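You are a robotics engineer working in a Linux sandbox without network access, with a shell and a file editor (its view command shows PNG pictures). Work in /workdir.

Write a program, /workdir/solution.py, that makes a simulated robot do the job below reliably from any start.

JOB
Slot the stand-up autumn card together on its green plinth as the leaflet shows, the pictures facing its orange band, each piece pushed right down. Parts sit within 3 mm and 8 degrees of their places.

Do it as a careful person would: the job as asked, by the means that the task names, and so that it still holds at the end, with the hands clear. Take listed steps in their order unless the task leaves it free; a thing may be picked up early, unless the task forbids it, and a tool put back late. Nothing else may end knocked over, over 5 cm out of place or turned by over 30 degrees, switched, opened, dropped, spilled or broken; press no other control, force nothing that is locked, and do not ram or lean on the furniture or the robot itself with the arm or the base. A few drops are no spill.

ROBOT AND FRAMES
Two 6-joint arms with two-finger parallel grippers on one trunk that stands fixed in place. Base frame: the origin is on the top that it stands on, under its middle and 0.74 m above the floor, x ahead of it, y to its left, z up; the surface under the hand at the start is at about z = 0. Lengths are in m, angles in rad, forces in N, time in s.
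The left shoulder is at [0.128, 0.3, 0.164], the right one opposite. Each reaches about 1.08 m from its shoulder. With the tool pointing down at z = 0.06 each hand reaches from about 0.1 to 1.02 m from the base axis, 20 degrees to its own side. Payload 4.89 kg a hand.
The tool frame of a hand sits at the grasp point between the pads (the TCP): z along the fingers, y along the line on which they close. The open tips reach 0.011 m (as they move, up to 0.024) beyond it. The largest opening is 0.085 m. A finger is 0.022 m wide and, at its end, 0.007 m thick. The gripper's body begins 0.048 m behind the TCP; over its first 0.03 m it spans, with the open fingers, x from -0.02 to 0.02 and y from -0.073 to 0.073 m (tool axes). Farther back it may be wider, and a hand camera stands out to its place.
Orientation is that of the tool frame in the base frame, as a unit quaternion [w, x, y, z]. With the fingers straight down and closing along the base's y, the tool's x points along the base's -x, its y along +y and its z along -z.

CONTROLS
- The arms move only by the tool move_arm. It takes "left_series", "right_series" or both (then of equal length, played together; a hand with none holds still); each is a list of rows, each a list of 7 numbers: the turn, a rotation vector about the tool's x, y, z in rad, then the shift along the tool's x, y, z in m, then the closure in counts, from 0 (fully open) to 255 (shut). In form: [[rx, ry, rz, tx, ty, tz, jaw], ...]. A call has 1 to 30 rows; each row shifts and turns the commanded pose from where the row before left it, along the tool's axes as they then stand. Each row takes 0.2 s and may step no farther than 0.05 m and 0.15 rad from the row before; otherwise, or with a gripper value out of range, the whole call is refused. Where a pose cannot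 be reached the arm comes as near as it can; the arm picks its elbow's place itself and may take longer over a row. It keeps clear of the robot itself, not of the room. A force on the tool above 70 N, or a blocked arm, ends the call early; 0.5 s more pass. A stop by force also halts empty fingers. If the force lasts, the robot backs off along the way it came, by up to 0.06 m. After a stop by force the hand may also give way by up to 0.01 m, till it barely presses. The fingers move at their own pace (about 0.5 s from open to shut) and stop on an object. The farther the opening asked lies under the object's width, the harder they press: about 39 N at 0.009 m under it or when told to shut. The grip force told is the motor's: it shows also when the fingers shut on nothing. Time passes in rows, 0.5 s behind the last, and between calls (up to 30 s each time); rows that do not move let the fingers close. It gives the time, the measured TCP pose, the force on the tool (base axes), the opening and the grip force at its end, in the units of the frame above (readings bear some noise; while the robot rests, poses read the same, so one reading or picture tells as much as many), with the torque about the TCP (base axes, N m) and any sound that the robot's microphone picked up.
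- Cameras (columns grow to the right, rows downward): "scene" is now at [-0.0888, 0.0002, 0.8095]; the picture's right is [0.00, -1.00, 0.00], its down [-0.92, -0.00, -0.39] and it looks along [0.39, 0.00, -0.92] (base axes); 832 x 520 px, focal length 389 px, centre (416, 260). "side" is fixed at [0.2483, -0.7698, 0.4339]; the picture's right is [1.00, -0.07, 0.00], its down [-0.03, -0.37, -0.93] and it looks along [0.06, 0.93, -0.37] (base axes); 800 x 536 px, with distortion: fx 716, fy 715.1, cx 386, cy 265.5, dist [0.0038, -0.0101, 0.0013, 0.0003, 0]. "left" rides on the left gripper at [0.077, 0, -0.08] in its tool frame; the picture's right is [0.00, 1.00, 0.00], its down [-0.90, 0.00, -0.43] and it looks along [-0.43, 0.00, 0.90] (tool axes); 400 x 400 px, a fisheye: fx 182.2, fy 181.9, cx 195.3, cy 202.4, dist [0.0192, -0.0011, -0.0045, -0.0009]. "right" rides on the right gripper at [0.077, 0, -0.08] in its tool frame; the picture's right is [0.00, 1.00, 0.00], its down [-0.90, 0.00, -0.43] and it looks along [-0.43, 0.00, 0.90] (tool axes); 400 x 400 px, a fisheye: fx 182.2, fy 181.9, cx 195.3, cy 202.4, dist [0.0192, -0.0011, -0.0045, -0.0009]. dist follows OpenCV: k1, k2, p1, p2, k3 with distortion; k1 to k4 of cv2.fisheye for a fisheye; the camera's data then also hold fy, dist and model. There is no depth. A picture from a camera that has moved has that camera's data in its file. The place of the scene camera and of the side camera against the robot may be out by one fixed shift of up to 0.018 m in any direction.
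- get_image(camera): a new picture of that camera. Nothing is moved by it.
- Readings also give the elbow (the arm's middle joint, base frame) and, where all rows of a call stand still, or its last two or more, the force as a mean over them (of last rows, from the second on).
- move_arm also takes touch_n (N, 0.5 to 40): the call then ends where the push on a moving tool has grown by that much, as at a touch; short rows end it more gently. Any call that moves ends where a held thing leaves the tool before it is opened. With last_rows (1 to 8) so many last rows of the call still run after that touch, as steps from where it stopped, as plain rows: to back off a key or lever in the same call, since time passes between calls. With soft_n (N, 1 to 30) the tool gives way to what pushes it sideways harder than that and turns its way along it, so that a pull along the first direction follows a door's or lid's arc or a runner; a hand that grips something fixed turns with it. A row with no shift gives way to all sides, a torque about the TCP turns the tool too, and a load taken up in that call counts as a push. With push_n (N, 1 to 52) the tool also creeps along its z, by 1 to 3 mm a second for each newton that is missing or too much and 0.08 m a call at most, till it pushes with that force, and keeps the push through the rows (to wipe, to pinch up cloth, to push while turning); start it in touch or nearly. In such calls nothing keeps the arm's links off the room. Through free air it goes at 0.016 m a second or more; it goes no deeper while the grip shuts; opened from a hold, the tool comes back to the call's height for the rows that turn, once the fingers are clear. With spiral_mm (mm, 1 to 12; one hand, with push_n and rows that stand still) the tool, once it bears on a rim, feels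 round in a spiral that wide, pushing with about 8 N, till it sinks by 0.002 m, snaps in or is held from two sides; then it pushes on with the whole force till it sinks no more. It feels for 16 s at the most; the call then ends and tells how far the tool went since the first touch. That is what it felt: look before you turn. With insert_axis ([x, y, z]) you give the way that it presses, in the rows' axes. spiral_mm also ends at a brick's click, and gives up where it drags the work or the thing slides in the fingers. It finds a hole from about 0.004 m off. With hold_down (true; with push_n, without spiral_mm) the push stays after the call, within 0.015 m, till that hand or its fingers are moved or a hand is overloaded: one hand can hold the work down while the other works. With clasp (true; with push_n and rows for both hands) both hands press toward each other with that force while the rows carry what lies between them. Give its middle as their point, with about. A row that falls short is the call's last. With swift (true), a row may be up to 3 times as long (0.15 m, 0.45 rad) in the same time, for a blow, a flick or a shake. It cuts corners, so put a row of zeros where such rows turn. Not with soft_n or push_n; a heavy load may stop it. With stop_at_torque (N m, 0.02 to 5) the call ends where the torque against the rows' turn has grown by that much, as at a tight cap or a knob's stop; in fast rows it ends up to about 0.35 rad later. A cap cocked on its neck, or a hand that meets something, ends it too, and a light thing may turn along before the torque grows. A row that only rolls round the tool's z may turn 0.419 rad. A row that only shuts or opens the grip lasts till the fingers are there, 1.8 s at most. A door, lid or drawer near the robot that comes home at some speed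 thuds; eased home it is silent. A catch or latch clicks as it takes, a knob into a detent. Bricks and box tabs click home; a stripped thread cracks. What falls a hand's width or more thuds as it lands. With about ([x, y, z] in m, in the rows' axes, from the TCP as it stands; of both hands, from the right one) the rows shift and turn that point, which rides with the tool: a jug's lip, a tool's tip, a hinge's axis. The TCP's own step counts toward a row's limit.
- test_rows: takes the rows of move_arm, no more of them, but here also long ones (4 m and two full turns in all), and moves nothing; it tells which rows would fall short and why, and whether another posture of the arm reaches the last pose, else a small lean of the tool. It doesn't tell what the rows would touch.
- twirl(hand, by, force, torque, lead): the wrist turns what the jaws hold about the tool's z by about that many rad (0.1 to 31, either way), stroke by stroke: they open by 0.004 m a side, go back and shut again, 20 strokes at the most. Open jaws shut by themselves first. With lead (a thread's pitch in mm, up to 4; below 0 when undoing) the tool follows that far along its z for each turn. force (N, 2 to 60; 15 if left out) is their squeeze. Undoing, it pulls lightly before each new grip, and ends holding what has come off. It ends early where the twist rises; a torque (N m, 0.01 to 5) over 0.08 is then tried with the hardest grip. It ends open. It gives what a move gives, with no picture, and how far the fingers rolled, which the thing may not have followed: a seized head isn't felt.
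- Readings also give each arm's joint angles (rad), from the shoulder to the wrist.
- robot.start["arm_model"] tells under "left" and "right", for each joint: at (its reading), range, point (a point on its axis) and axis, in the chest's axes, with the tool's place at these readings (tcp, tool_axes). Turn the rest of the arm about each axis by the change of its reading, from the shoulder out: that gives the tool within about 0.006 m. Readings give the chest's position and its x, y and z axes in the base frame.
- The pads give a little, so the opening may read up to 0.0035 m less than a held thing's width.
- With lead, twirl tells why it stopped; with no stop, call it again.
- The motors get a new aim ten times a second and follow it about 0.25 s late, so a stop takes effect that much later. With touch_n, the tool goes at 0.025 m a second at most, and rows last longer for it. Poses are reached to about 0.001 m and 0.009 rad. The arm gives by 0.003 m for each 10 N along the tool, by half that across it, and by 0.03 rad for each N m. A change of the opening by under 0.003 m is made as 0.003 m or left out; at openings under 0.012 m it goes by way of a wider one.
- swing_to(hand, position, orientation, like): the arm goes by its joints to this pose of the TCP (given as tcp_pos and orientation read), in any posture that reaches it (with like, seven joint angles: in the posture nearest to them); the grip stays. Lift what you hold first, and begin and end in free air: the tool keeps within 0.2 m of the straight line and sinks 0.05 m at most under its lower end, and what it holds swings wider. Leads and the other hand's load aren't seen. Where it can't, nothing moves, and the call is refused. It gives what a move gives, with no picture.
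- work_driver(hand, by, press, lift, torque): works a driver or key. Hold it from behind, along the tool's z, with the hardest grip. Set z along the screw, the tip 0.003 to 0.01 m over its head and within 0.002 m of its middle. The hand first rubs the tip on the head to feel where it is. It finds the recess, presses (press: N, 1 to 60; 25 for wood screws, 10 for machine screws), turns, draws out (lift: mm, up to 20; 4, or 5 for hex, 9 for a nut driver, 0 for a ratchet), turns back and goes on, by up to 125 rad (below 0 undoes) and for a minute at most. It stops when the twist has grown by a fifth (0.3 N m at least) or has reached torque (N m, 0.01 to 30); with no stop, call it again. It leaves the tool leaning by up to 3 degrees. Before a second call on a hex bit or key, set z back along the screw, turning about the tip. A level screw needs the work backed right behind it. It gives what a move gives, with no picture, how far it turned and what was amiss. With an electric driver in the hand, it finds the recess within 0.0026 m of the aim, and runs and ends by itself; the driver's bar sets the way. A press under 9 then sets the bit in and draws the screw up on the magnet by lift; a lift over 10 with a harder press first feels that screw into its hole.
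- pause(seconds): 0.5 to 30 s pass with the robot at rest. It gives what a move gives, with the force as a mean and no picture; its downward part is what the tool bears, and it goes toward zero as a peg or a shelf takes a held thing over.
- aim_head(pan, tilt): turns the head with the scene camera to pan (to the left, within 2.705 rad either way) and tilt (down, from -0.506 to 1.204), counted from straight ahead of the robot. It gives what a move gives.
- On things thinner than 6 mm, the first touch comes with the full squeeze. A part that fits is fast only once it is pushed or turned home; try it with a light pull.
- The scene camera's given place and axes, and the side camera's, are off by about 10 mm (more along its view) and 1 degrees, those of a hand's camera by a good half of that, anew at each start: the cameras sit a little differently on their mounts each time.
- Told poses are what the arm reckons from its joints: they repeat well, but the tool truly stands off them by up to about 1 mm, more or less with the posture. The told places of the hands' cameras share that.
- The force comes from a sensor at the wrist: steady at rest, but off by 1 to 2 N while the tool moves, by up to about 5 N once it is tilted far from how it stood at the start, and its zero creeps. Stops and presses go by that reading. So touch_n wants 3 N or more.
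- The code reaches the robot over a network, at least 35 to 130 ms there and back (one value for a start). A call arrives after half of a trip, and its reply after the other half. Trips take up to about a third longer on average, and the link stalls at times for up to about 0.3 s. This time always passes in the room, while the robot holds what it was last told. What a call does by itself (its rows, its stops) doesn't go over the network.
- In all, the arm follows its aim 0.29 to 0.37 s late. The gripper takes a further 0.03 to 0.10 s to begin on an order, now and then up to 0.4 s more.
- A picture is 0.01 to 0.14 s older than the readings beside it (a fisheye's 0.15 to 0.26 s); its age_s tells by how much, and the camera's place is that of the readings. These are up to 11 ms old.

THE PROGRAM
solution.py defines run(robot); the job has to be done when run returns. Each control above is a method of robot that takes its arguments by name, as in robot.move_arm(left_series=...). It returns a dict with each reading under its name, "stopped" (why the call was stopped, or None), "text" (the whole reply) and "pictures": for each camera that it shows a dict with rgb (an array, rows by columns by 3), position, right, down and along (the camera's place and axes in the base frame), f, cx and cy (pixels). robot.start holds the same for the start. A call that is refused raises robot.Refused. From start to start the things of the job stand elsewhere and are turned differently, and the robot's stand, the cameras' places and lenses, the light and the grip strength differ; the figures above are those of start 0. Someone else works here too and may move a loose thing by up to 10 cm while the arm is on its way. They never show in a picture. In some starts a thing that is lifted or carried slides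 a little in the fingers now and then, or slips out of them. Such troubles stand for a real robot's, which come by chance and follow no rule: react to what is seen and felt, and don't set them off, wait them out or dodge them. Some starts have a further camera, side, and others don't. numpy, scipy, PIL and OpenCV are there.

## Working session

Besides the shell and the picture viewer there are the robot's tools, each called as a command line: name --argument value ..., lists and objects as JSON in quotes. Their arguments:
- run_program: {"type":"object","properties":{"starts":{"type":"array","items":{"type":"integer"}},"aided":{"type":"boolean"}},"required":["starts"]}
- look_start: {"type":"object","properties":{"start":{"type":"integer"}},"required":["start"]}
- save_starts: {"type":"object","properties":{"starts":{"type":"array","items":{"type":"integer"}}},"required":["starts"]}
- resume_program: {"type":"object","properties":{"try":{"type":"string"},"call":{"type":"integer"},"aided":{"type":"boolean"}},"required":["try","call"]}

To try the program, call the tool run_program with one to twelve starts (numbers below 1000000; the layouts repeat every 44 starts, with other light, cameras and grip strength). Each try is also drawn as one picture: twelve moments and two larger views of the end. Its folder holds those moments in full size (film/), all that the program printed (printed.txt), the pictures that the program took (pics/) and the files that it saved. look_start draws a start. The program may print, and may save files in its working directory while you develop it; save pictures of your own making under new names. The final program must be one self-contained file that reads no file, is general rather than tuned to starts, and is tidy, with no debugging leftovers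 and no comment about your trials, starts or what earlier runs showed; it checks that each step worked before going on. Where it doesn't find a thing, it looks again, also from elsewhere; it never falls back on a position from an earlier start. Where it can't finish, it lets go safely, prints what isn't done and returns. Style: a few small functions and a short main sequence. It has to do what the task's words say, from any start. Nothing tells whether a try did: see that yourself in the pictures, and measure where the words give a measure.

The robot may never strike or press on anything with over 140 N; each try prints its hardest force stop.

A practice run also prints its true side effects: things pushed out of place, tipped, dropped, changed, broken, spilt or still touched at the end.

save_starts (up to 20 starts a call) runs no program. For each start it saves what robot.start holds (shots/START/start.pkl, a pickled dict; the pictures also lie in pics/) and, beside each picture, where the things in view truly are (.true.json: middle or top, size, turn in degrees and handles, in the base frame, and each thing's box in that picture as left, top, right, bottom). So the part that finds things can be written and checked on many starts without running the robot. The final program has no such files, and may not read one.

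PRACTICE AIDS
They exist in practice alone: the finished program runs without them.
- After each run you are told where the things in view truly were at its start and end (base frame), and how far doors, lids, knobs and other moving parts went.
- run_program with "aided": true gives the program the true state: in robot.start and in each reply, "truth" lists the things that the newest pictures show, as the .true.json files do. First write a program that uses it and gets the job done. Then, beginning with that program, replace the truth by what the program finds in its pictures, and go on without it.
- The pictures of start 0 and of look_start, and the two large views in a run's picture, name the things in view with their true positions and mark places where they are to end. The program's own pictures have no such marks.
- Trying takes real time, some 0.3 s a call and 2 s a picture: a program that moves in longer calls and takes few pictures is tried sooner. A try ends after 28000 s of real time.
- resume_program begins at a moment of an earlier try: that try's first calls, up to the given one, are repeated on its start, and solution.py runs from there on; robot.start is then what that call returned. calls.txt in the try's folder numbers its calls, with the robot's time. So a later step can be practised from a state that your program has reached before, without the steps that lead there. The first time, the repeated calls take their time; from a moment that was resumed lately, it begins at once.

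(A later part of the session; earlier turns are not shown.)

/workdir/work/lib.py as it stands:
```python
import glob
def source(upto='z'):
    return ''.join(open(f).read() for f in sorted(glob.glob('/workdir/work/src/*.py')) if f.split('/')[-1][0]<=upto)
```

```bash
cd /workdir/work; cat src/f_find.py
```

```text
# ---------------------------------------------------------------- finding the kit

SURVEY = (("right", -0.2), ("right", 0.0), ("left", 0.25), ("left", 0.55), ("left", 0.75), ("right", -0.45))


def visit(bench, arm, pose):
    make_room(bench, arm, [pose])
    travel(bench, arm, pose)
    return look(arm)


def first_free(bench, arm, poses):
    return next((pose for pose in poses if is_free(bench, arm, pose)), None)


def overlap(a, pose_a, b, pose_b):
    """Whether two boards at these poses would share ground."""
    boxes = [(tuple(pose[:2, 3]), tuple(board.size - 0.03), np.degrees(table_values(pose)[2]))
             for board, pose in ((a, pose_a), (b, pose_b))]
    return cv2.rotatedRectangleIntersection(*boxes)[0] != cv2.INTERSECT_NONE


def sightings(view, boards):
    """Where the view shows each board, as (merit, board, pose). A holder stays turned the way it was."""
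    for board, (score, pose) in zip(boards, spot_boards(view, boards)):
        pose, _, (share,) = fit_mount([view], board, pose, NOTHING, (4, 2, 1.5))
        if board.name != "plinth" and board.pose is not None and board.pose[:3, 0] @ pose[:3, 0] < 0:
            pose = pose @ frame(turn=np.pi * Z)
        yield score * share, board, pose


def find_boards(bench):
    """Looks over the table from above till the plinth and both holders are found."""
    seen = []
    for count, (side, y) in enumerate(SURVEY, 1):
        arm = bench.arms[side]
        seen += sightings(visit(bench, arm, view_pose([0.25, y, 0.39 if arm.piece else 0.34], 0)), bench.boards)
        found = {}
        for merit, board, pose in sorted(seen, key=lambda sighting: -sighting[0]):
            if merit > 0.3 and board not in found and not any(overlap(board, pose, *other) for other in found.items()):
                found[board] = pose
        for board, pose in found.items():
            board.pose = pose
        if count >= 3 and len(found) == len(bench.boards):
            return
    raise Trouble("the plinth and its two holders were not all found")


def calibrate(bench, arm):
    """Finds how the camera sits on the hand, from views of the plinth with the hand turned."""
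    plinth = bench.plinth
    poses = [view_pose(plinth.pose[:3, 3] + 0.23 * Z, yaw) for yaw in np.arange(12) * np.pi / 6]
    poses = sorted((pose for pose in poses if is_free(bench, arm, pose)), key=lambda pose: joints_for(arm.side, pose)[5])
    if len(poses) < 4:
        return
    shifts = np.array([[0, 0, 0], [0, 0.07, 0], [0.05, 0, -0.03], [0, -0.07, 0], [0, 0, 0]])
    poses = [first_free(bench, arm, [poses[round(k)] @ frame(shift * way) for way in (1, [1, -1, 1], 0)])
             for k, shift in zip(np.linspace(0, len(poses) - 1, 5), shifts)]
    make_room(bench, arm, poses)
    views = [visit(bench, arm, pose) for pose in poses]
    pose, error, shares = fit_mount(views, plinth, plinth.pose, bench.standing(), (16, 10, 6, 3, 1.5, 1.5))
    if min(shares) < 0.7:
        raise Trouble(f"the {arm.side} camera's views of the plinth do not agree")
    plinth.pose, arm.mount, arm.calibrated = pose, arm.mount @ error, True


def views_round(bench, board, offsets, height=0.24):
    """Views of a board from before, above and behind it."""
    views, yaw = [], table_values(board.pose)[2]
    arms = sorted((arm for arm in bench.arms.values() if arm.calibrated),
                  key=lambda arm: board.pose[1, 3] * MIRROR[arm.side][1])
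    for offset in offsets:
        poses = [view_pose(apply(board.pose, [0, offset, z]), yaw + k * np.pi / 4)
                 for z in (height, height + 0.04) for k in (0, 4, 1, 3, 5, 7, 2, 6)]
        for arm in arms:
            pose = first_free(bench, arm, poses)
            if pose is not None:
                views.append(visit(bench, arm, pose))
                break
    return views


def board_in(bench, view, board):
    """Updates the board's pose from the view and returns it."""
    things = bench.standing()
    pose, share = max((fit_board(view, board, board.pose, things, reaches) for reaches in ((4, 2, 1.5), (12, 6, 3, 1.5))),
                      key=lambda found: found[1])
    if share < (0.5 if board.searched else 0.35):
        raise Trouble(f"the {board.name} is not where it was")
    board.pose = pose
    return pose


def groove_places(board, piece, turn):
    """The places, 2 mm apart, at which the piece can stand in the board's slots, turned this way."""
    low, high = np.percentile(piece.outline[piece.outline[:, 1] < 0.009, 0] * np.cos(turn), [0, 100])
    return np.array([frame((x + shift, y, board.top - SLOT_DEPTH), turn * Z) for x, y, length in board.slots
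                     for shift in np.arange(-length / 2 - low, length / 2 - high + 0.001, 0.002)]).reshape(-1, 4, 4)


def locate(bench, piece, views, reach=0.006):
    """How far from its place the views (view, pose of its board) show the piece: shift along its foot, and lean."""
    steps = list(itertools.product(np.arange(-reach, reach + 1e-4, 0.0005), np.linspace(-0.07, 0.07, 15)))
    places = np.array([piece.place @ frame(x * X, lean * X) for x, lean in steps])
    rim = piece.rim[piece.rim[:, 2] > piece.height - 0.001] if piece.name == "banner" else piece.rim
    scores = np.mean([rim_match(Sight(bench, view, piece, base), rim, places) for view, base in views], 0)
    return np.average(steps, 0, np.exp(2 * (scores - scores.max())))


def sort_out(bench, views):
    """Gives each missing piece the best free place in the grooves, from the views of each holder."""
    lost, finds = missing(bench), []
    for holder in views:
        sights, facings = [Sight(bench, view, None, base) for view, base in views[holder]], []
        for turn in (holder.facing,) if holder.searched else (0, np.pi):
            places = {piece: groove_places(holder, piece, turn) for piece in lost}
            scores = {piece: match(sights, piece, places[piece]) for piece in lost if len(places[piece])}
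            facings.append((sum(score.max() for score in scores.values()), turn, places, scores))
        _, holder.facing, places, scores = max(facings, key=lambda facing: facing[0])
        finds += [(score, piece, holder, place) for piece in scores for score, place in zip(scores[piece], places[piece])]
    for holder in views:
        holder.searched = True
    for score, piece, holder, place in sorted(finds, key=lambda find: -find[0]):
        if piece.board is None and score > 5 and gap(carry_balls(holder.pose @ place, piece.balls), bench.standing()) > 0:
            piece.board, piece.place = holder, place
    for piece in lost:
        if piece.board:
            piece.place = piece.place @ frame(locate(bench, piece, views[piece.board])[0] * X)


def search_holders(bench):
    """Finds the missing pieces that stand in the holders."""
    views = {}
    for holder in bench.holders:
        views[holder] = [(view, board_in(bench, view, holder))
                         for view in views_round(bench, holder, (-0.13, -0.05, 0.05, 0.13))]
    sort_out(bench, views)
```

```bash
cd /workdir/work; cat src/g_plan.py src/h_fit.py
```

```text
# ---------------------------------------------------------------- planning

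LEANS = (0, 0.15, -0.15, 0.3, -0.3, 0.45, -0.45, 0.6, -0.6)


def depth_of(piece):
    """How far below its top the fingertips take a piece."""
    return min(0.022, 0.47 * piece.height)


def best_grip(bench, piece, ends, enough=0.005):
    """The most upright way to hold the piece at all these poses: spare room, arm, and tool pose on the piece."""
    things, best = bench.standing(but=piece), (-np.inf, None, None)
    arms = sorted(bench.arms.values(), key=lambda arm: ends[0][1, 3] * MIRROR[arm.side][1])
    for lean, arm, flip in itertools.product(LEANS, arms, (0, np.pi)):
        grip = pointing_down((piece.height - depth_of(piece)) * Z, flip, lean) @ frame(-TIP * Z)
        stances = [Stance(arm.side, moved(end @ grip, rise * Z)) for end in ends for rise in (0, 0.07, 0.14)]
        room = room_for(bench, arm, stances, things) - 0.001 * abs(lean)
        if room > best[0]:
            best = (room, arm, grip)
        if room >= enough - 0.001 * abs(lean):
            break
    return best


def pair_up(bench):
    """Lets like pieces swap their goals where that leaves the hands more room."""
    for a, b in itertools.combinations([piece for piece in bench.pieces if piece.board in bench.holders], 2):
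        if a.name == b.name:
            straight, crossed = (min(best_grip(bench, piece, [piece.pose, bench.plinth.pose @ other.goal])[0]
                                     for piece, other in zip((a, b), order)) for order in ((a, b), (b, a)))
            if crossed > straight:
                a.board, a.place, b.board, b.place = b.board, b.place, a.board, a.place


# ---------------------------------------------------------------- handling the pieces

def holds(arm):
    return 0.001 < arm.read("grip_width") < 0.006


def check_hold(arm):
    if not holds(arm):
        raise Trouble(f"the {arm.piece.name} is not in the {arm.side} hand")


def flattened(grip):
    """The tool's pose on a piece once the fingers have pressed it flat between them."""
    z = unit(grip[:3, 2] * [1, 0, 1])
    return axes_frame(grip[:3, 3] * [1, 0, 1], np.cross(np.sign(grip[1, 1]) * Y, z), z)


def rise(arm, by):
    arm.go(moved(arm.pose, by * Z), 0.02)


def take(bench, arm, piece, grip):
    """Draws a standing piece out of its groove."""
    arm.opening = AJAR
    poses = [piece.pose @ frame((0, y, z)) @ grip for z in (0.07, 0.1, 0.14) for y in (-0.05, 0.05, 0)]
    view = visit(bench, arm, next((pose for pose in poses if is_free(bench, arm, pose)), poses[-1]))
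    base = board_in(bench, view, piece.board)
    score = match([Sight(bench, view, piece, base)], piece, piece.place[None])[0]
    note("  shows", piece.name, score)
    if score < 0:
        piece.board = None
        raise Trouble(f"the {piece.name} is not where it was")
    make_room(bench, arm, [piece.pose @ grip])
    travel(bench, arm, moved(piece.pose @ grip, (depth_of(piece) + 0.012) * Z))
    if arm.feel(piece.pose @ grip, stride=0.004):
        raise Trouble(f"the fingers met something on their way to the {piece.name}")
    arm.grip(SHUT)
    arm.piece, arm.hold = piece, flattened(np.linalg.inv(piece.pose) @ arm.pose)
    piece.home, piece.board = (piece.board, piece.place), None
    check_hold(arm)
    rise(arm, 0.04)
    check_hold(arm)


def hover(bench, arm, board, place, entry):
    """Brings the held piece over its place, and looks where the board now is."""
    for _ in range(3):
        before = board.pose
        above = moved(before @ place @ arm.hold, (entry + 0.03 - place[2, 3]) * Z)
        make_room(bench, arm, [above, before @ place @ arm.hold])
        travel(bench, arm, above)
        view = look(arm)
        check_hold(arm)
        if distance(before, board_in(bench, view, board)) < 0.008:
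            break
    return view


def lower(arm, goal, height=-0.006, force=6):
    """Lowers the held piece toward this height over the goal till it touches. Returns the height reached."""
    arm.feel(moved(goal @ arm.hold, height * Z), force)
    check_hold(arm)
    note("  lower", arm.piece.name, (arm.pose[2, 3] - (goal @ arm.hold)[2, 3]) * 1e3)
    return arm.pose[2, 3] - (goal @ arm.hold)[2, 3]


def set_over(arm, goal, height):
    for _ in range(2):
        arm.go(moved(goal @ arm.hold, height * Z), 0.01)


def slot_in(bench, arm, board, place):
    """Pushes the held piece right down into a slot or groove. Returns whether it went in."""
    lead = board.top - place[2, 3]
    for _ in range(3):
        hover(bench, arm, board, place, board.top)
        goal = board.pose @ place
        set_over(arm, goal, lead + 0.012)
        first = last = lower(arm, goal)
        if first > 0.0015:
            rubbing = moved(goal @ arm.hold, (first - 0.0025) * Z)
            arm.play([moved(rubbing, goal[:3, 1] * 0.002 * np.sin(turn)) for turn in np.linspace(0, 2 * np.pi, 17)])
            last = lower(arm, goal, force=10)
        if last < 0.0015 or first - last > lead - 0.0015:
            return True
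        rise(arm, lead + 0.006)
        beside = goal @ frame(0.006 * Y)
        set_over(arm, beside, last + lead + 0.006)
        arm.hold = moved(arm.hold, (lower(arm, beside) - lead) * Z)
        rise(arm, 0.03)
    return False


def cross_lap(bench, arm, piece):
    """Slides the held piece down into the slots of those that it crosses. Returns how high it stays, or None."""
    plinth, backdrop = bench.plinth, next(piece for piece in bench.pieces if piece.name == "backdrop")
    lead, meet = piece.entry - piece.goal[2, 3], 0.064 if piece.name == "tree" else piece.entry
    for shift in 0.0025 * np.array([0 * X, Y, -Y, X, -X]):
        view = hover(bench, arm, plinth, piece.goal, piece.entry)
        lean = locate(bench, backdrop, [(view, plinth.pose)], 0)[1]
        note("  lean", np.degrees(lean))
        goal, aim = plinth.pose @ piece.goal, plinth.pose @ moved(piece.goal, shift - lean * (meet - 0.009) * Y)
        set_over(arm, aim, lead + 0.012)
        caught = meet - piece.goal[2, 3] - 0.006
        height = lower(arm, aim, caught)
        if height < caught + 0.002:
            arm.feel(moved(goal @ arm.hold, (caught - 0.002) * Z), 10, 0.001)
            height = lower(arm, goal, force=10)
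            if height < 0.4 * lead:
                return height
        rise(arm, lead + 0.03 - height)
    return None


def release(arm, board, place):
    piece = arm.piece
    arm.piece, piece.board, piece.place = None, board, place
    arm.grip(AJAR)
    rise(arm, depth_of(piece) + 0.015)


def put_back(bench, arm):
    """Stands the held piece in its groove again, to be taken anew."""
    piece = arm.piece
    holder, place = piece.home
    if not slot_in(bench, arm, holder, place):
        raise Trouble(f"the {piece.name} does not go back into its groove")
    release(arm, holder, place)
    views = [(view, board_in(bench, view, holder)) for view in views_round(bench, holder, (-0.13, -0.05, 0.05, 0.13))]
    piece.place = place @ frame(locate(bench, piece, views, 0.015)[0] * X)


def fit_piece(bench, piece):
    """Brings a piece from its holder to its place on the plinth."""
    arm = next((arm for arm in bench.arms.values() if arm.piece is piece), None)
    if arm is None:
        pair_up(bench)
        room, arm, grip = best_grip(bench, piece, [piece.pose, bench.plinth.pose @ piece.goal])
        note("PLAN", piece.name, arm.side, room * 1e3, np.arcsin(grip[0, 2]))
        if room < -0.01:
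            raise Trouble(f"no way to bring the {piece.name} to its place")
        take(bench, arm, piece, grip)
    if piece.goal[2, 3] == SEAT:
        fitted = slot_in(bench, arm, bench.plinth, piece.goal)
    else:
        fitted = cross_lap(bench, arm, piece) is not None
    if fitted:
        release(arm, bench.plinth, piece.goal)
    else:
        put_back(bench, arm)
        raise Trouble(f"the {piece.name} did not go into its place")


def take_stock(bench):
    """Lifts the hands clear and finds the boards and the pieces."""
    for arm in bench.arms.values():
        if arm.piece and not holds(arm):
            arm.piece = None
        if arm.opening == SHUT and not arm.piece:
            arm.grip(AJAR)
        rise(arm, max(0.3 - arm.pose[2, 3], 0))
    find_boards(bench)
    for arm in bench.arms.values():
        if not arm.calibrated:
            calibrate(bench, arm)
    if missing(bench):
        search_holders(bench)


def missing(bench):
    return [piece for piece in bench.pieces if piece.board is None and all(arm.piece is not piece for arm in bench.arms.values())]
```

```bash
cd /workdir/work; cat src/f_loose.py; cat run1.py spy.py build.py ed.py
```

```text
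# ---------------------------------------------------------------- finding a piece that fell

VOXEL = 0.002
RANDOM = np.random.default_rng(0)


def hints(view, piece):
    """For each pixel, how likely it lies on the piece's face, going by its colour, and how likely on its rim."""
    tint = -np.diff(cv2.GaussianBlur(view.shade, (0, 0), 0.7))
    bins = tuple(np.moveaxis(np.clip(np.round(tint / 0.025 + 30), 0, 99).astype(int), 2, 0))
    counts = np.zeros((100, 100))
    np.add.at(counts, bins, view.depths(NOTHING) > 1)
    common = gaussian_filter(counts / counts.sum(), 1)[bins] / 0.025 ** 2
    own = sum(np.exp(-0.5 * (norm(tint - mean) / width) ** 2) / (4 * np.pi * width ** 2)
              for mean, width in ((piece.tints[0][:2], 0.18), (PLAIN[:2], 0.07))) * (view.shade[..., 1] > 4.3)
    face = own / (own + common + 0.05)
    ridge = np.tanh(cv2.morphologyEx(view.shade[..., 2], cv2.MORPH_TOPHAT, np.ones((5, 5))) / 0.15)
    face = np.maximum(cv2.morphologyEx(face, cv2.MORPH_OPEN, np.ones((3, 3))), face * ridge)
    edge = np.tanh(norm(np.dstack(view.slopes)) / 0.15)
    return np.dstack([face, gaussian_filter(edge * cv2.dilate(face, np.ones((5, 5))), 0.7)]).astype(np.float32)


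class Evidence:
    """What some views show of a piece that is neither in a hand nor at a known place."""

    def __init__(self, bench, piece, views):
        self.bench, self.piece = bench, piece
        self.sights, self.maps = [Sight(bench, view, piece) for view in views], [hints(view, piece) for view in views]

    def shared(self, points):
        """The hints that all views share at these rows of points."""
        logs = sum(np.log(0.1 + np.where(sight.view.sees(points, sight.depths)[..., None],
                                         sight.view.sample(sight.view.pixels(points), image).clip(0), 0.15))
                   for sight, image in zip(self.sights, self.maps))
        return np.exp(logs / len(self.sights)) - 0.1

    def merit(self, poses):
        """How well poses match. It counts for one if the piece stands as it was held, or on the ground, or in a slot."""
        piece, upright = self.piece, np.exp((poses[:, 2, 2] - 1) / 0.002)
        face, rim = (self.shared(apply(poses, points)) for points in (few(piece.face, 30), few(piece.rim[:, :3], 50)))
        sunk = (settled(self.bench, piece, poses) - poses)[:, 2, 3]
        afloat = np.minimum(np.abs(sunk), np.where(upright > 0.01, np.abs(sunk - SLOT_DEPTH), 1))
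        return (match(self.sights, piece, poses) * (0.1 + 0.5 * face[..., 0].mean(1) + rim[..., 1].mean(1))
                * (1 - np.clip(40 * (afloat - 0.002), 0, 0.3)) * (1 + 0.2 * upright * (poses[:, :3, 0] @ piece.lost[:3, 0])))


class Space:
    """The room over the table round a point: for each voxel, the shared hints and its height over the ground."""

    def __init__(self, evidence, near, reach):
        bench, reach = evidence.bench, reach + np.ptp(evidence.piece.outline, axis=0).max() / 2
        self.corner, self.shape = np.array([*near[:2] - reach, -0.0125]), (int(2 * reach / VOXEL),) * 2 + (75,)
        points = (self.corner + VOXEL * np.moveaxis(np.indices(self.shape), 0, -1)).reshape(self.shape[0], -1, 3)
        shared = evidence.shared(points) * (points[..., :1] < bench.far_side + 0.08)
        values = np.dstack([shared, points[..., 2] - bench.ground(points)]).reshape(*self.shape, 3)
        self.values = np.pad(values[1:-1, 1:-1], ((1, 1), (1, 1), (0, 0), (0, 0))).astype(np.float32)

    def scorer(self, piece, blur):
        """A quick measure of how well poses of the piece agree with the hints and rest on the ground."""
        values = gaussian_filter(self.values, (blur, blur, blur, 0)).reshape(-1, 3)

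        def score(poses):
            face, rim = (values.take(np.ravel_multi_index(tuple(cells.astype(int).T), self.shape, "clip"), 0)
                         for points in (few(piece.face, 20), few(piece.rim[:, :3], 40))
                         for cells in [apply(moved(poses, -self.corner), points) / VOXEL + 0.5])
            afloat = np.maximum(np.abs(rim[..., 2].min(0)) - 0.003, 0)
            return 0.5 * face[..., 0].mean(0) + rim[..., 1].mean(0) - 20 * afloat
        return score

    def spots(self, count):
        """Random points on the table, the more of them where the hints are stronger."""
        weight = gaussian_filter(self.values[..., 7:30, 0], 2).max(2) ** 2 + 1e-9
        cells = np.unravel_index(RANDOM.choice(weight.size, count, p=(weight / weight.sum()).ravel()), weight.shape)
        return self.corner + VOXEL * np.c_[cells[0], cells[1], np.zeros(count)]


def settled(bench, piece, poses):
    """The poses raised or lowered till the piece rests on the ground."""
    rim, poses = apply(poses, few(piece.rim[:, :3], 30)), poses.copy()
    poses[:, 2, 3] += (bench.ground(rim) - rim[..., 2]).max(1) + np.abs(poses[:, 2, 1]) * THICK / 2
    return poses


def scattered(bench, piece, spots):
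    """Random ways for a piece to come to rest at these spots: upright, on edge, leaning or nearly flat."""
    kind, spin, yaw = RANDOM.random((3, len(spots)))
    tilt = np.select([kind < 0.3, kind < 0.4], [0, RANDOM.uniform(-1.5, 1.5, len(spots))],
                     RANDOM.normal(RANDOM.choice([-np.pi / 2, np.pi / 2], len(spots)), 0.25))
    turns = Rotation.from_euler("yxz", np.c_[2 * np.pi * spin * (kind > 0.15), tilt, 2 * np.pi * yaw])
    return settled(bench, piece, frames(spots, turns) @ frame(-piece.centre))


def nudged(piece, poses, moves):
    """The poses shifted and turned about the piece's centre; turns are given by how far they move its rim."""
    x, _, z = 1.5 * piece.rim[:, :3].std(0)
    steps = frames(moves[:, :3], Rotation.from_rotvec(moves[:, 3:] / [z, np.hypot(x, z), x]))
    return poses @ frame(piece.centre) @ steps @ frame(-piece.centre)


def best_of(piece, poses, scores, count):
    """The best poses, where those that crowd at one spot count for less."""
    poses, rank = poses[np.argsort(-scores)], np.arange(len(poses))
    spots = np.round(apply(poses, piece.centre[None])[:, 0] / 0.02) @ [1, 1000, 0]
    order, rivals = np.argsort(spots, kind="stable"), rank.copy()
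    rivals[order] = rank - np.searchsorted(spots[order], spots[order])
    return poses[np.argsort((rivals + 1) * np.sqrt(rank - rivals + 1))[:count]]


def climb(score, piece, poses, rounds):
    """Improves poses by random trials, in rounds of (poses kept, trials for each, step). Returns the best first."""
    scores = score(poses)
    for keep, trials, step in rounds:
        poses = np.repeat(best_of(piece, poses, scores, keep), trials, 0)
        moves = RANDOM.normal(0, step, (len(poses), 6)) * (RANDOM.random((len(poses), 6)) < 0.6)
        moves[::trials] = 0
        poses = nudged(piece, poses, moves)
        scores = score(poses).reshape(-1, trials)
        poses, scores = poses[np.arange(len(scores)) * trials + scores.argmax(1)], scores.max(1)
    return best_of(piece, poses, scores, len(poses))


def distinct(piece, poses, count):
    """The first so many poses that differ from those before them."""
    marks, kept = apply(poses, few(piece.rim[:, :3], 6)), [0]
    for k in range(len(poses)):
        if len(kept) < count and norm(marks[kept] - marks[k]).mean(1).min() > 0.003:
            kept.append(k)
    return poses[kept]


def polish(score, piece, pose, reach=0.005):
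    """The best pose near this one, after its score."""
    best = differential_evolution(lambda moves: -score(nudged(piece, pose, moves.T)), [(-reach, reach)] * 6,
                                  x0=np.zeros(6), popsize=6, maxiter=35, tol=0.002, recombination=0.9, mutation=(0.4, 0.8),
                                  rng=RANDOM, vectorized=True, updating="deferred", polish=False)
    return -best.fun, nudged(piece, pose, best.x[None])[0]


def candidates(evidence, near, reach):
    """The poses round a point that the evidence bears out best."""
    bench, piece, space = evidence.bench, evidence.piece, Space(evidence, near, reach)
    poses = climb(space.scorer(piece, 1.2), piece, scattered(bench, piece, space.spots(150000)),
                  [(5000, 10, 0.004), (3000, 15, 0.003)])
    poses = distinct(piece, climb(space.scorer(piece, 0.5), piece, poses,
                                  [(2000, 15, 0.003), (1500, 20, 0.002), (1500, 20, 0.0015), (1500, 20, 0.001)]), 150)
    poses = np.vstack([poses, poses @ frame(2 * piece.centre * X, np.pi * Z)] +
                      [board.pose @ groove_places(board, piece, turn) for board in bench.boards for turn in (0, np.pi)])
    poses = poses[norm(apply(poses, piece.centre[None])[:, 0, :2] - near[:2]) < 1.5 * reach]
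    return climb(evidence.merit, piece, poses, [(100, 8, 0.0015), (50, 12, 0.0015), (25, 20, 0.001), (12, 25, 0.001)])
def run(robot):
    robot=Spy(robot); G['bench']=bench=Bench(robot)
    try:
        for arm in bench.arms.values():
            arm.go(moved(arm.pose, (0.38 - arm.pose[2, 3]) * Z))
            arm.go(moved(arm.pose, min(0, 0.45 - arm.pose[0, 3]) * X))
        for arm in bench.arms.values(): travel(bench, arm, resting_pose(arm.side, BEARINGS[0]))
        for attempt in range(4):
            try:
                take_stock(bench)
                note('boards',*[np.array(table_values(b.pose))*[1e3,1e3,57.3] for b in bench.boards])
                if missing(bench): note('MISSING',[p.name for p in missing(bench)]); break
                for p in bench.pieces:
                    if p.board is not bench.plinth: fit_piece(bench,p)
                views_round(bench,bench.plinth,(-0.14,0.0,0.12),0.28)
                break
            except Trouble as e:
                note('TROUBLE',G['n'],e)
                robot.get_image(camera='scene')
        for arm in bench.arms.values(): arm.piece or travel(bench,arm,resting_pose(arm.side,-0.3))
        robot.get_image(camera='scene')
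    except Exception: note(traceback.format_exc())
    note('END',G['n'],sum(p.board is bench.plinth for p in bench.pieces))
    pickle.dump(LOG,open('log.pkl','wb'))
import pickle, traceback
LOG=[]; OUT=open('notes.txt','w'); G={}
def fmt(a):
    if isinstance(a,(float,np.floating)): return '%.2f'%a
    if isinstance(a,np.ndarray): return np.array2string(a,precision=1,suppress_small=True)
    return str(a)
def note(*a): print('%6.1f'%G['clock'],*map(fmt,a),file=OUT,flush=True)
KEY={'plinth':'plinth','small holder':'small slotted','large holder':'large slotted'}
def wrap(a,m=360): return (a+m/2)%m-m/2
def compare(truth):
    b=G['bench']; out=[]
    for bd in b.boards:
        for t in truth:
            if KEY[bd.name] in t['name']:
                now=(*t['centre'][:2],t['yaw']); old=G.setdefault(bd.name,now); G[bd.name]=now
                if max(abs(now[0]-old[0]),abs(now[1]-old[1]))>0.0015 or abs(wrap(now[2]-old[2]))>1.5: out.append('MOVED %s %s -> %s'%(bd.name,old,now))
    for p in b.pieces:
        arm=[a for a in b.arms.values() if a.piece is p]
        if arm: pose=arm[0].pose@np.linalg.inv(arm[0].hold)
        elif p.board and p.board.pose is not None: pose=p.pose
        else: continue
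        c=np.insert((p.outline.min(0)+p.outline.max(0))/2,1,0)
        ts=[(np.linalg.norm(d),d,t) for t in truth if p.name in t['name'] and t['size'][1]<0.005 for d in [apply(np.linalg.inv(pose),t['centre'])-c]]
        if not ts: continue
        n,d,t=min(ts,key=lambda x:x[0]); dy=wrap(t['yaw']-np.degrees(table_values(pose)[2]))
        if n>0.05 and p.name in('acorn','tree') and not arm: continue
        key=(bool(arm),tuple(np.round(d/0.002)),round(dy/2),t['tilt']//2)
        if (arm or n>0.0035 or abs(dy)>2 or t['tilt']>4 or (p.board is b.plinth and p.height>0.09)) and (arm or G.get(p)!=key): G[p]=key; out.append('%s %s d=%s yaw%+.0f tilt%s z%s'%('HELD' if arm else 'OFF',p.name,fmt(d*1e3),dy,t['tilt'],t['foot_top_z']))
    for o in out: note(o)
class Spy:
    def __init__(s,robot): s.r=robot; s.start=robot.start; s.Refused=robot.Refused; G['clock']=0; G['n']=0
    def __getattr__(s,k):
        def call(**kw):
            r=getattr(s.r,k)(**kw); G['n']+=1; G['clock']=r.get('clock',G['clock'])
            if r.get('stopped') and 'as was asked' not in r['stopped']: note('STOP',G['n'],r['stopped'])
            if 'microphone' in r['text'] or r.get('sound'): note('SOUND',G['n'],r.get('sound') or r['text'][-150:])
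            if k=='get_image':
                a=G['bench'].arms.get(kw['camera'])
                if a: LOG.append(dict(n=G['n'],side=a.side,picture=r['pictures'][a.side],reading={k:v for k,v in a.reading.items() if k not in('pictures','truth')},truth=r.get('truth'),opening=a.opening,mount=a.mount,
                    piece=a.piece and G['bench'].pieces.index(a.piece),hold=a.hold,boards=[(b.pose,b.searched) for b in G['bench'].boards],pieces=[(p.board and G['bench'].boards.index(p.board),p.place) for p in G['bench'].pieces]))
                if r.get('truth'): compare(r['truth'])
            return r
        return call
_board_in=board_in
def board_in(bench,view,board):
    old=board.pose
    try: return _board_in(bench,view,board)
    finally: note('  see',G['n'],board.name,fit_board(view,board,board.pose,bench.standing(),(1.5,))[1],np.array(table_values(np.linalg.inv(old)@board.pose))*[1e3,1e3,57.3])
def restore(robot,run,n):
    L=pickle.load(open(f'/workdir/runs/{run}/log.pkl','rb')); e=[l for l in L if l['n']<=n][-1]
    robot=Spy(robot); G['bench']=b=Bench(robot); G['n']=n; r=robot.pause(seconds=0.5)
    for a in b.arms.values():
        a.reading=r; l=[l for l in L if l['side']==a.side][-1]; a.mount=l['mount']; a.calibrated=not np.allclose(a.mount,np.eye(4))
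        w=float(a.read('grip_width')); a.opening=WIDE if w>0.06 else AJAR if w>0.015 else SHUT
    for bd,(p,s) in zip(b.boards,e['boards']): bd.pose,bd.searched=p,s
    for p,(k,pl) in zip(b.pieces,e['pieces']):
        p.board,p.place=(None if k is None else b.boards[k]),pl
        if k==0: p.place=p.goal
    if e['piece'] is not None: a=b.arms[e['side']]; a.piece,a.hold=b.pieces[e['piece']],e['hold']
    return robot,b,b.arms[e['side']]
import sys; sys.path.insert(0,'/workdir/work')
from lib import source
upto=sys.argv[1]; s=source(upto)
for f in sys.argv[2:]: s+='\n\n'+open('/workdir/work/'+f).read()
open('/workdir/solution.py','w').write(s); compile(s,'solution.py','exec'); print(len(s.splitlines()),'lines')
def sub(f,old,new,n=1):
    f='/workdir/work/src/'+f+'.py'; s=open(f).read(); assert s.count(old)>=1,(f,old); open(f,'w').write(s.replace(old,new) if n==0 else s.replace(old,new,n))
def cut(f,a,b,new):
    f='/workdir/work/src/'+f+'.py'; s=open(f).read(); i=s.index(a); j=s.index(b,i) if b else len(s); open(f,'w').write(s[:i]+new+s[j:])
```

```bash
cd /workdir/work; cat lib.py smoke.py x2.py dd.py t21.py t9.py t22.py; ls /workdir/runs | tail -30; ls /workdir/runs/016_start0 2>/dev/null
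```

```text
import glob
def source(upto='z'):
    return ''.join(open(f).read() for f in sorted(glob.glob('/workdir/work/src/*.py')) if f.split('/')[-1][0]<=upto)
# runs solution.py on the kinematic stand-in, with the seeing replaced by the truth
import sys,os; sys.path.insert(0,'/workdir/work')
from fake import *
os.chdir('/tmp'); G_={}; exec(open('/workdir/solution.py').read(),G_); exec(open('/workdir/work/aid.py').read(),G_)
globals().update({k:v for k,v in G_.items() if k[0]!='_'})
import random
class F(Fake):
    def move_arm(s,**kw):
        b=G_['G']['bench']; r=super().move_arm(**kw); r['text']=''
        for h in('left','right'):
            if h+'_series' in kw:
                a=b.arms[h]; jaw=kw[h+'_series'][-1][6]; r[h+'_grip_width']=0.003 if jaw==255 else 0.085*(1-jaw/255)
                if a.piece and 'touch_n' in kw:
                    a.reading=r; z=(a.pose@np.linalg.inv(a.hold))[2,3]; floor=a.piece.goal[2,3]+(0.01 if random.random()<float(os.environ.get('P',0)) else 0)
                    if z<floor: r[h+'_tcp_pos'][2]+=floor-z; r['stopped']='as was asked'
        return r
    def pause(s,seconds): r=super().pause(seconds); r['text']=''; return r
    def get_image(s,camera): return {**super().get_image(camera),'text':''}
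for n in map(int,sys.argv[1:]):
    def fb(b):
        if b.plinth.pose is None: G_['from_truth'](b,things(n))
    G_.update(find_boards=fb,board_in=lambda b,v,bd:bd.pose,fit_mount=lambda v,b,p,*a:(p,np.eye(4),[1]),match=lambda s,p,pl,f=0:np.ones(len(pl))*9,rim_match=lambda v,p,pl,*a:np.ones(len(pl)))
    f=F(n); G_['run'](f); print('start',n,f.calls,'calls',round(f.r['clock']),'s')
G_['OUT'].flush()
os.system('grep -v "  lower\|  shows\|  lean\|PLAN\|boards" /tmp/notes.txt | tail -40')
import random
class Dropped(Exception): pass
_follow=Arm.follow
def follow(arm,poses):
    if arm.piece and G.get('drop') is not None and len(poses)>1:
        if G['drop']>=len(poses): G['drop']-=len(poses)
        else:
            k=G['drop']; G['drop']=None
            if k>26: _follow(arm,poses[:k-3]); poses=poses[k-3:]; k=3
            rows=arm.rows(poses[:k+3])
            for r in rows[k:]: r[6]=183
            arm.reading=arm.robot.move_arm(**{arm.side+'_series':rows}); arm.opening=AJAR
            raise Dropped()
    _follow(arm,poses)
Arm.follow=follow
def views_at(bench,pose,offsets,heights):
    views, yaw = [], table_values(pose)[2]
    arms = sorted((arm for arm in bench.arms.values() if arm.calibrated), key=lambda arm: pose[1, 3] * MIRROR[arm.side][1])
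    for offset in offsets:
        poses = [view_pose(apply(pose, [0, offset*z, z]), yaw + k * np.pi / 4) for z in heights for k in (0, 4, 1, 3, 5, 7, 2, 6)]
        for arm in arms:
            p = first_free(bench, arm, poses)
            if p is not None:
                views.append(visit(bench, arm, p)); break
    return views
def run(robot):
    robot=Spy(robot); G['bench']=bench=Bench(robot); rng=random.Random(int(abs(robot.start['left_tcp_pos'][0])*1e5)); DROPS=[]; loose=[]
    _standing=bench.standing; bench.standing=lambda but=None: np.vstack([_standing(but)]+loose)
    try:
        for arm in bench.arms.values():
            arm.go(moved(arm.pose, (0.38 - arm.pose[2, 3]) * Z))
            arm.go(moved(arm.pose, min(0, 0.45 - arm.pose[0, 3]) * X))
        for arm in bench.arms.values(): travel(bench, arm, resting_pose(arm.side, BEARINGS[0]))
        take_stock(bench); back=True
        for k,p in enumerate(bench.pieces):
            if p.board is None: continue
            drop=rng.random()<(0.45 if k<7 else 0.35 if k==7 else 0.7) or not back
            try:
                pair_up(bench)
                room, arm, grip = best_grip(bench, p, [p.pose, bench.plinth.pose @ p.goal])
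                if room<-0.01: continue
                take(bench,arm,p,grip)
                if drop:
                    above=moved(bench.plinth.pose @ p.goal @ arm.hold,(p.entry+0.03-p.goal[2,3])*Z)
                    G['drop']=rng.randrange(sum(map(len,list(routes(arm,above))[1]))-2)
                    hover(bench,arm,bench.plinth,p.goal,p.entry); G['drop']=None; arm.grip(AJAR); raise Dropped()
                fit_piece(bench,p)
            except (Dropped,Trouble) as e:
                G['drop']=None; note('DROP',G['n'],p.name,repr(e))
                if not arm.piece: 
                    if isinstance(e,Trouble): arm.grip(AJAR); rise(arm,0.05)
                    continue
                at=(arm.pose@np.linalg.inv(arm.hold)); arm.piece=None; arm.grip(AJAR)
                if k==7: back=False
                rise(arm,max(0.0,0.18-arm.pose[2,3])); d=dict(k=k,at=at,first=len(LOG)); c=at[:3,3]*[1,1,0]
                views_at(bench,frame(c),(-0.45,0,0.45),(0.24,0.28)); views_at(bench,frame(c,np.pi/2*Z),(-0.45,0.45),(0.24,0.28))
                d['second']=len(LOG)
                known=[q.pose[:3,3]+q.height/2*Z for q in bench.pieces if q.board and q.name==p.name]+[np.array(x['truth']['centre']) for x in DROPS if bench.pieces[x['k']].name==p.name]
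                ts=[t for l in LOG[d['first']:] for t in l['truth'] if p.name in t['name'] and t['size'][1]<0.005 and all(np.linalg.norm(t['centre']-q)>0.015 for q in known)]
                if not ts: note('unseen'); continue
                d['truth']=t=ts[-1]; note('  at',c*1e3,at[2,3]*1e3,t); c=np.array(t['centre'])*[1,1,0]; top=t['foot_top_z'][1]
                h=[z for z in (0.15,0.19,0.24,0.28) if z>top+0.115]
                views_at(bench,frame(c),(-0.5,0.5),h); views_at(bench,frame(c,np.pi/2*Z),(-0.5,0.5),h)
                d['end']=len(LOG); DROPS.append(d)
    except Exception: note(traceback.format_exc())
    note('END',G['n'],len(DROPS))
    pickle.dump(LOG,open('log.pkl','wb')); pickle.dump(DROPS,open('drops.pkl','wb'))
# the practice drops, offline
import sys,pickle,glob,time; sys.path.insert(0,'/workdir/work')
from lib import source; exec(source())
from montage import montage
from PIL import Image
note=lambda *a:None
np.set_printoptions(precision=2,suppress=True,linewidth=170)
class R0: start={}
def state(l):
    b=Bench(R0)
    for bd,(p,s) in zip(b.boards,l['boards']): bd.pose,bd.searched=p,s
    for p,(k,pl) in zip(b.pieces,l['pieces']): p.board,p.place=(None if k is None else b.boards[k]),pl
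    return b
def view_of(l,b=None):
    a=Arm(R0,l['side']); a.reading=l['reading']; a.opening=l['opening']; a.mount=l['mount']
    if b and l['piece'] is not None: a.piece,a.hold=b.pieces[l['piece']],l['hold']
    return View(a,l['picture'])
def drops(pat='016*'):
    for f in sorted(glob.glob(f'/workdir/runs/{pat}/drops.pkl')):
        L=pickle.load(open(f.replace('drops','log'),'rb'))
        for i,d in enumerate(pickle.load(open(f,'rb'))):
            d['id']='%s.%d'%(f.split('/')[3][9:],i); d['L']=L
            yield d
def crop(v,c,half=60,size=180,overlay=None):
    u=v.pixels(np.array(c,float)); x0,y0=int(u[0])-half,int(u[1])-half; k=size/(2*half)
    im=np.array(Image.fromarray(v.lens['rgb']).crop((x0,y0,x0+2*half,y0+2*half)).resize((size,size),Image.BICUBIC))
    for pts in overlay or []:
        for q in (v.pixels(pts)-[x0,y0]+0.5)*k-0.5: cv2.circle(im,(int(round(q[0])),int(round(q[1]))),0 if size<250 else 1,(255,0,255),-1)
    return Image.fromarray(im)
if __name__=='__main__':
    ims=[];lab=[]
    for d in drops():
        ims.append(crop(view_of(d['L'][d['first']+1]),d['truth']['centre'])); lab.append(d['id'])
    montage(ims,'/tmp/m.png',7,None,lab)
from dd import *
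part=int(sys.argv[1]); res={}
ids=sys.argv[2:]
for d in [d for d in drops() if not ids or d['id'] in ids][part::2]:
    b=state(d['L'][d['second']-1]); p=b.pieces[d['k']]; t0=time.time(); t=d['truth']; c=np.insert((p.outline.min(0)+p.outline.max(0))/2,1,0)
    p.lost=d['at']; S=Evidence(b,p,[view_of(l) for l in d['L'][d['first']:d['end']]])
    P=candidates(S,t['centre']+RANDOM.normal(0,0.005,3),0.03); o=''
    R=[polish(S.merit,p,q,0.007) for q in distinct(p,P,3)]; res[d['id']]=max(R,key=lambda r:r[0])[1]
    for s,pose in R: o+=' | e%.1f %d/%d y%d s%.0f'%(norm(apply(pose,c)-t['centre'])*1e3,np.degrees(np.arccos(pose[2,2])),t['tilt'],(np.degrees(table_values(pose)[2])-t['yaw']+180)%360-180,s)
    print(d['id'],p.name,o,'%.0fs'%(time.time()-t0),flush=True)
pickle.dump(res,open(f'/tmp/res{part}.pkl','wb'))
import off; from off import *
def world(s):
    class R: start=start(s)
    b=Bench(R); from_truth(b,things(s))
    for a in b.arms.values():
        p=resting_pose(a.side,0.2); a.reading=dict(a.reading); a.reading[a.side+'_tcp_pos']=p[:3,3]; a.reading[a.side+'_orientation']=Rotation.from_matrix(p[:3,:3]).as_quat()[[3,0,1,2]]
    return b
if __name__=='__main__':
  for s in range(44):
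    b=world(s); o=[]; t0=time.time()
    for p in b.pieces:
        room,arm,g=best_grip(b,p,[p.pose,b.plinth.pose@p.goal])
        o.append(arm.side[0]+'%d'%round(abs(np.arcsin(g[0,2]))/0.15)+('' if room>0.004 else '(%.0f)'%(room*1e3)))
        p.board,p.place=b.plinth,p.goal
    print(s,np.array(table_values(b.plinth.pose)),*o,'%.1fs'%(time.time()-t0),flush=True)
from t9 import *
def put(a,p):
    a.reading=dict(a.reading); a.reading[a.side+'_tcp_pos']=p[:3,3]; a.reading[a.side+'_orientation']=Rotation.from_matrix(p[:3,:3]).as_quat()[[3,0,1,2]]
if __name__=='__main__':
  for s in (11,12,23):
    b=world(s)
    for p in b.pieces[:2]: p.board,p.place=b.plinth,p.goal
    p=b.pieces[2]; room,arm,g=best_grip(b,p,[p.pose,b.plinth.pose@p.goal]); start=moved(p.pose@g,0.04*Z); put(arm,start); put(b.arms['left'],resting_pose('left',-1.5))
    arm.piece,arm.hold,arm.opening=p,g,SHUT; p.board=None; goal=moved(b.plinth.pose@p.goal@g,0.04*Z); things=b.standing()
    print(s,arm.side,room,joints_for(arm.side,start),joints_for(arm.side,goal))
    for legs in routes(arm,goal):
        o=[]
        for leg in legs:
            S=[Stance(arm.side,q,arm.opening,arm.load) for q in leg]
            o.append('[mast %.0f thing %.0f lee %.0f]'%(min(gap(t.balls,MAST) for t in S)*1e3,min(gap(t.balls,things) for t in S)*1e3,min(t.leeway(b,things) for t in S)*1e3))
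        print('  ',*o)
011_start27
011_start4
011_start8
012_start32
012_start37
013_start15
013_start3
014_start3
015_start0
015_start10
015_start11
015_start13
015_start16
015_start21
015_start24
015_start3
015_start4
015_start5
015_start7
015_start8
016_start12
016_start14
016_start17
016_start18
016_start19
016_start20
016_start22
016_start23
016_start25
016_start9
```

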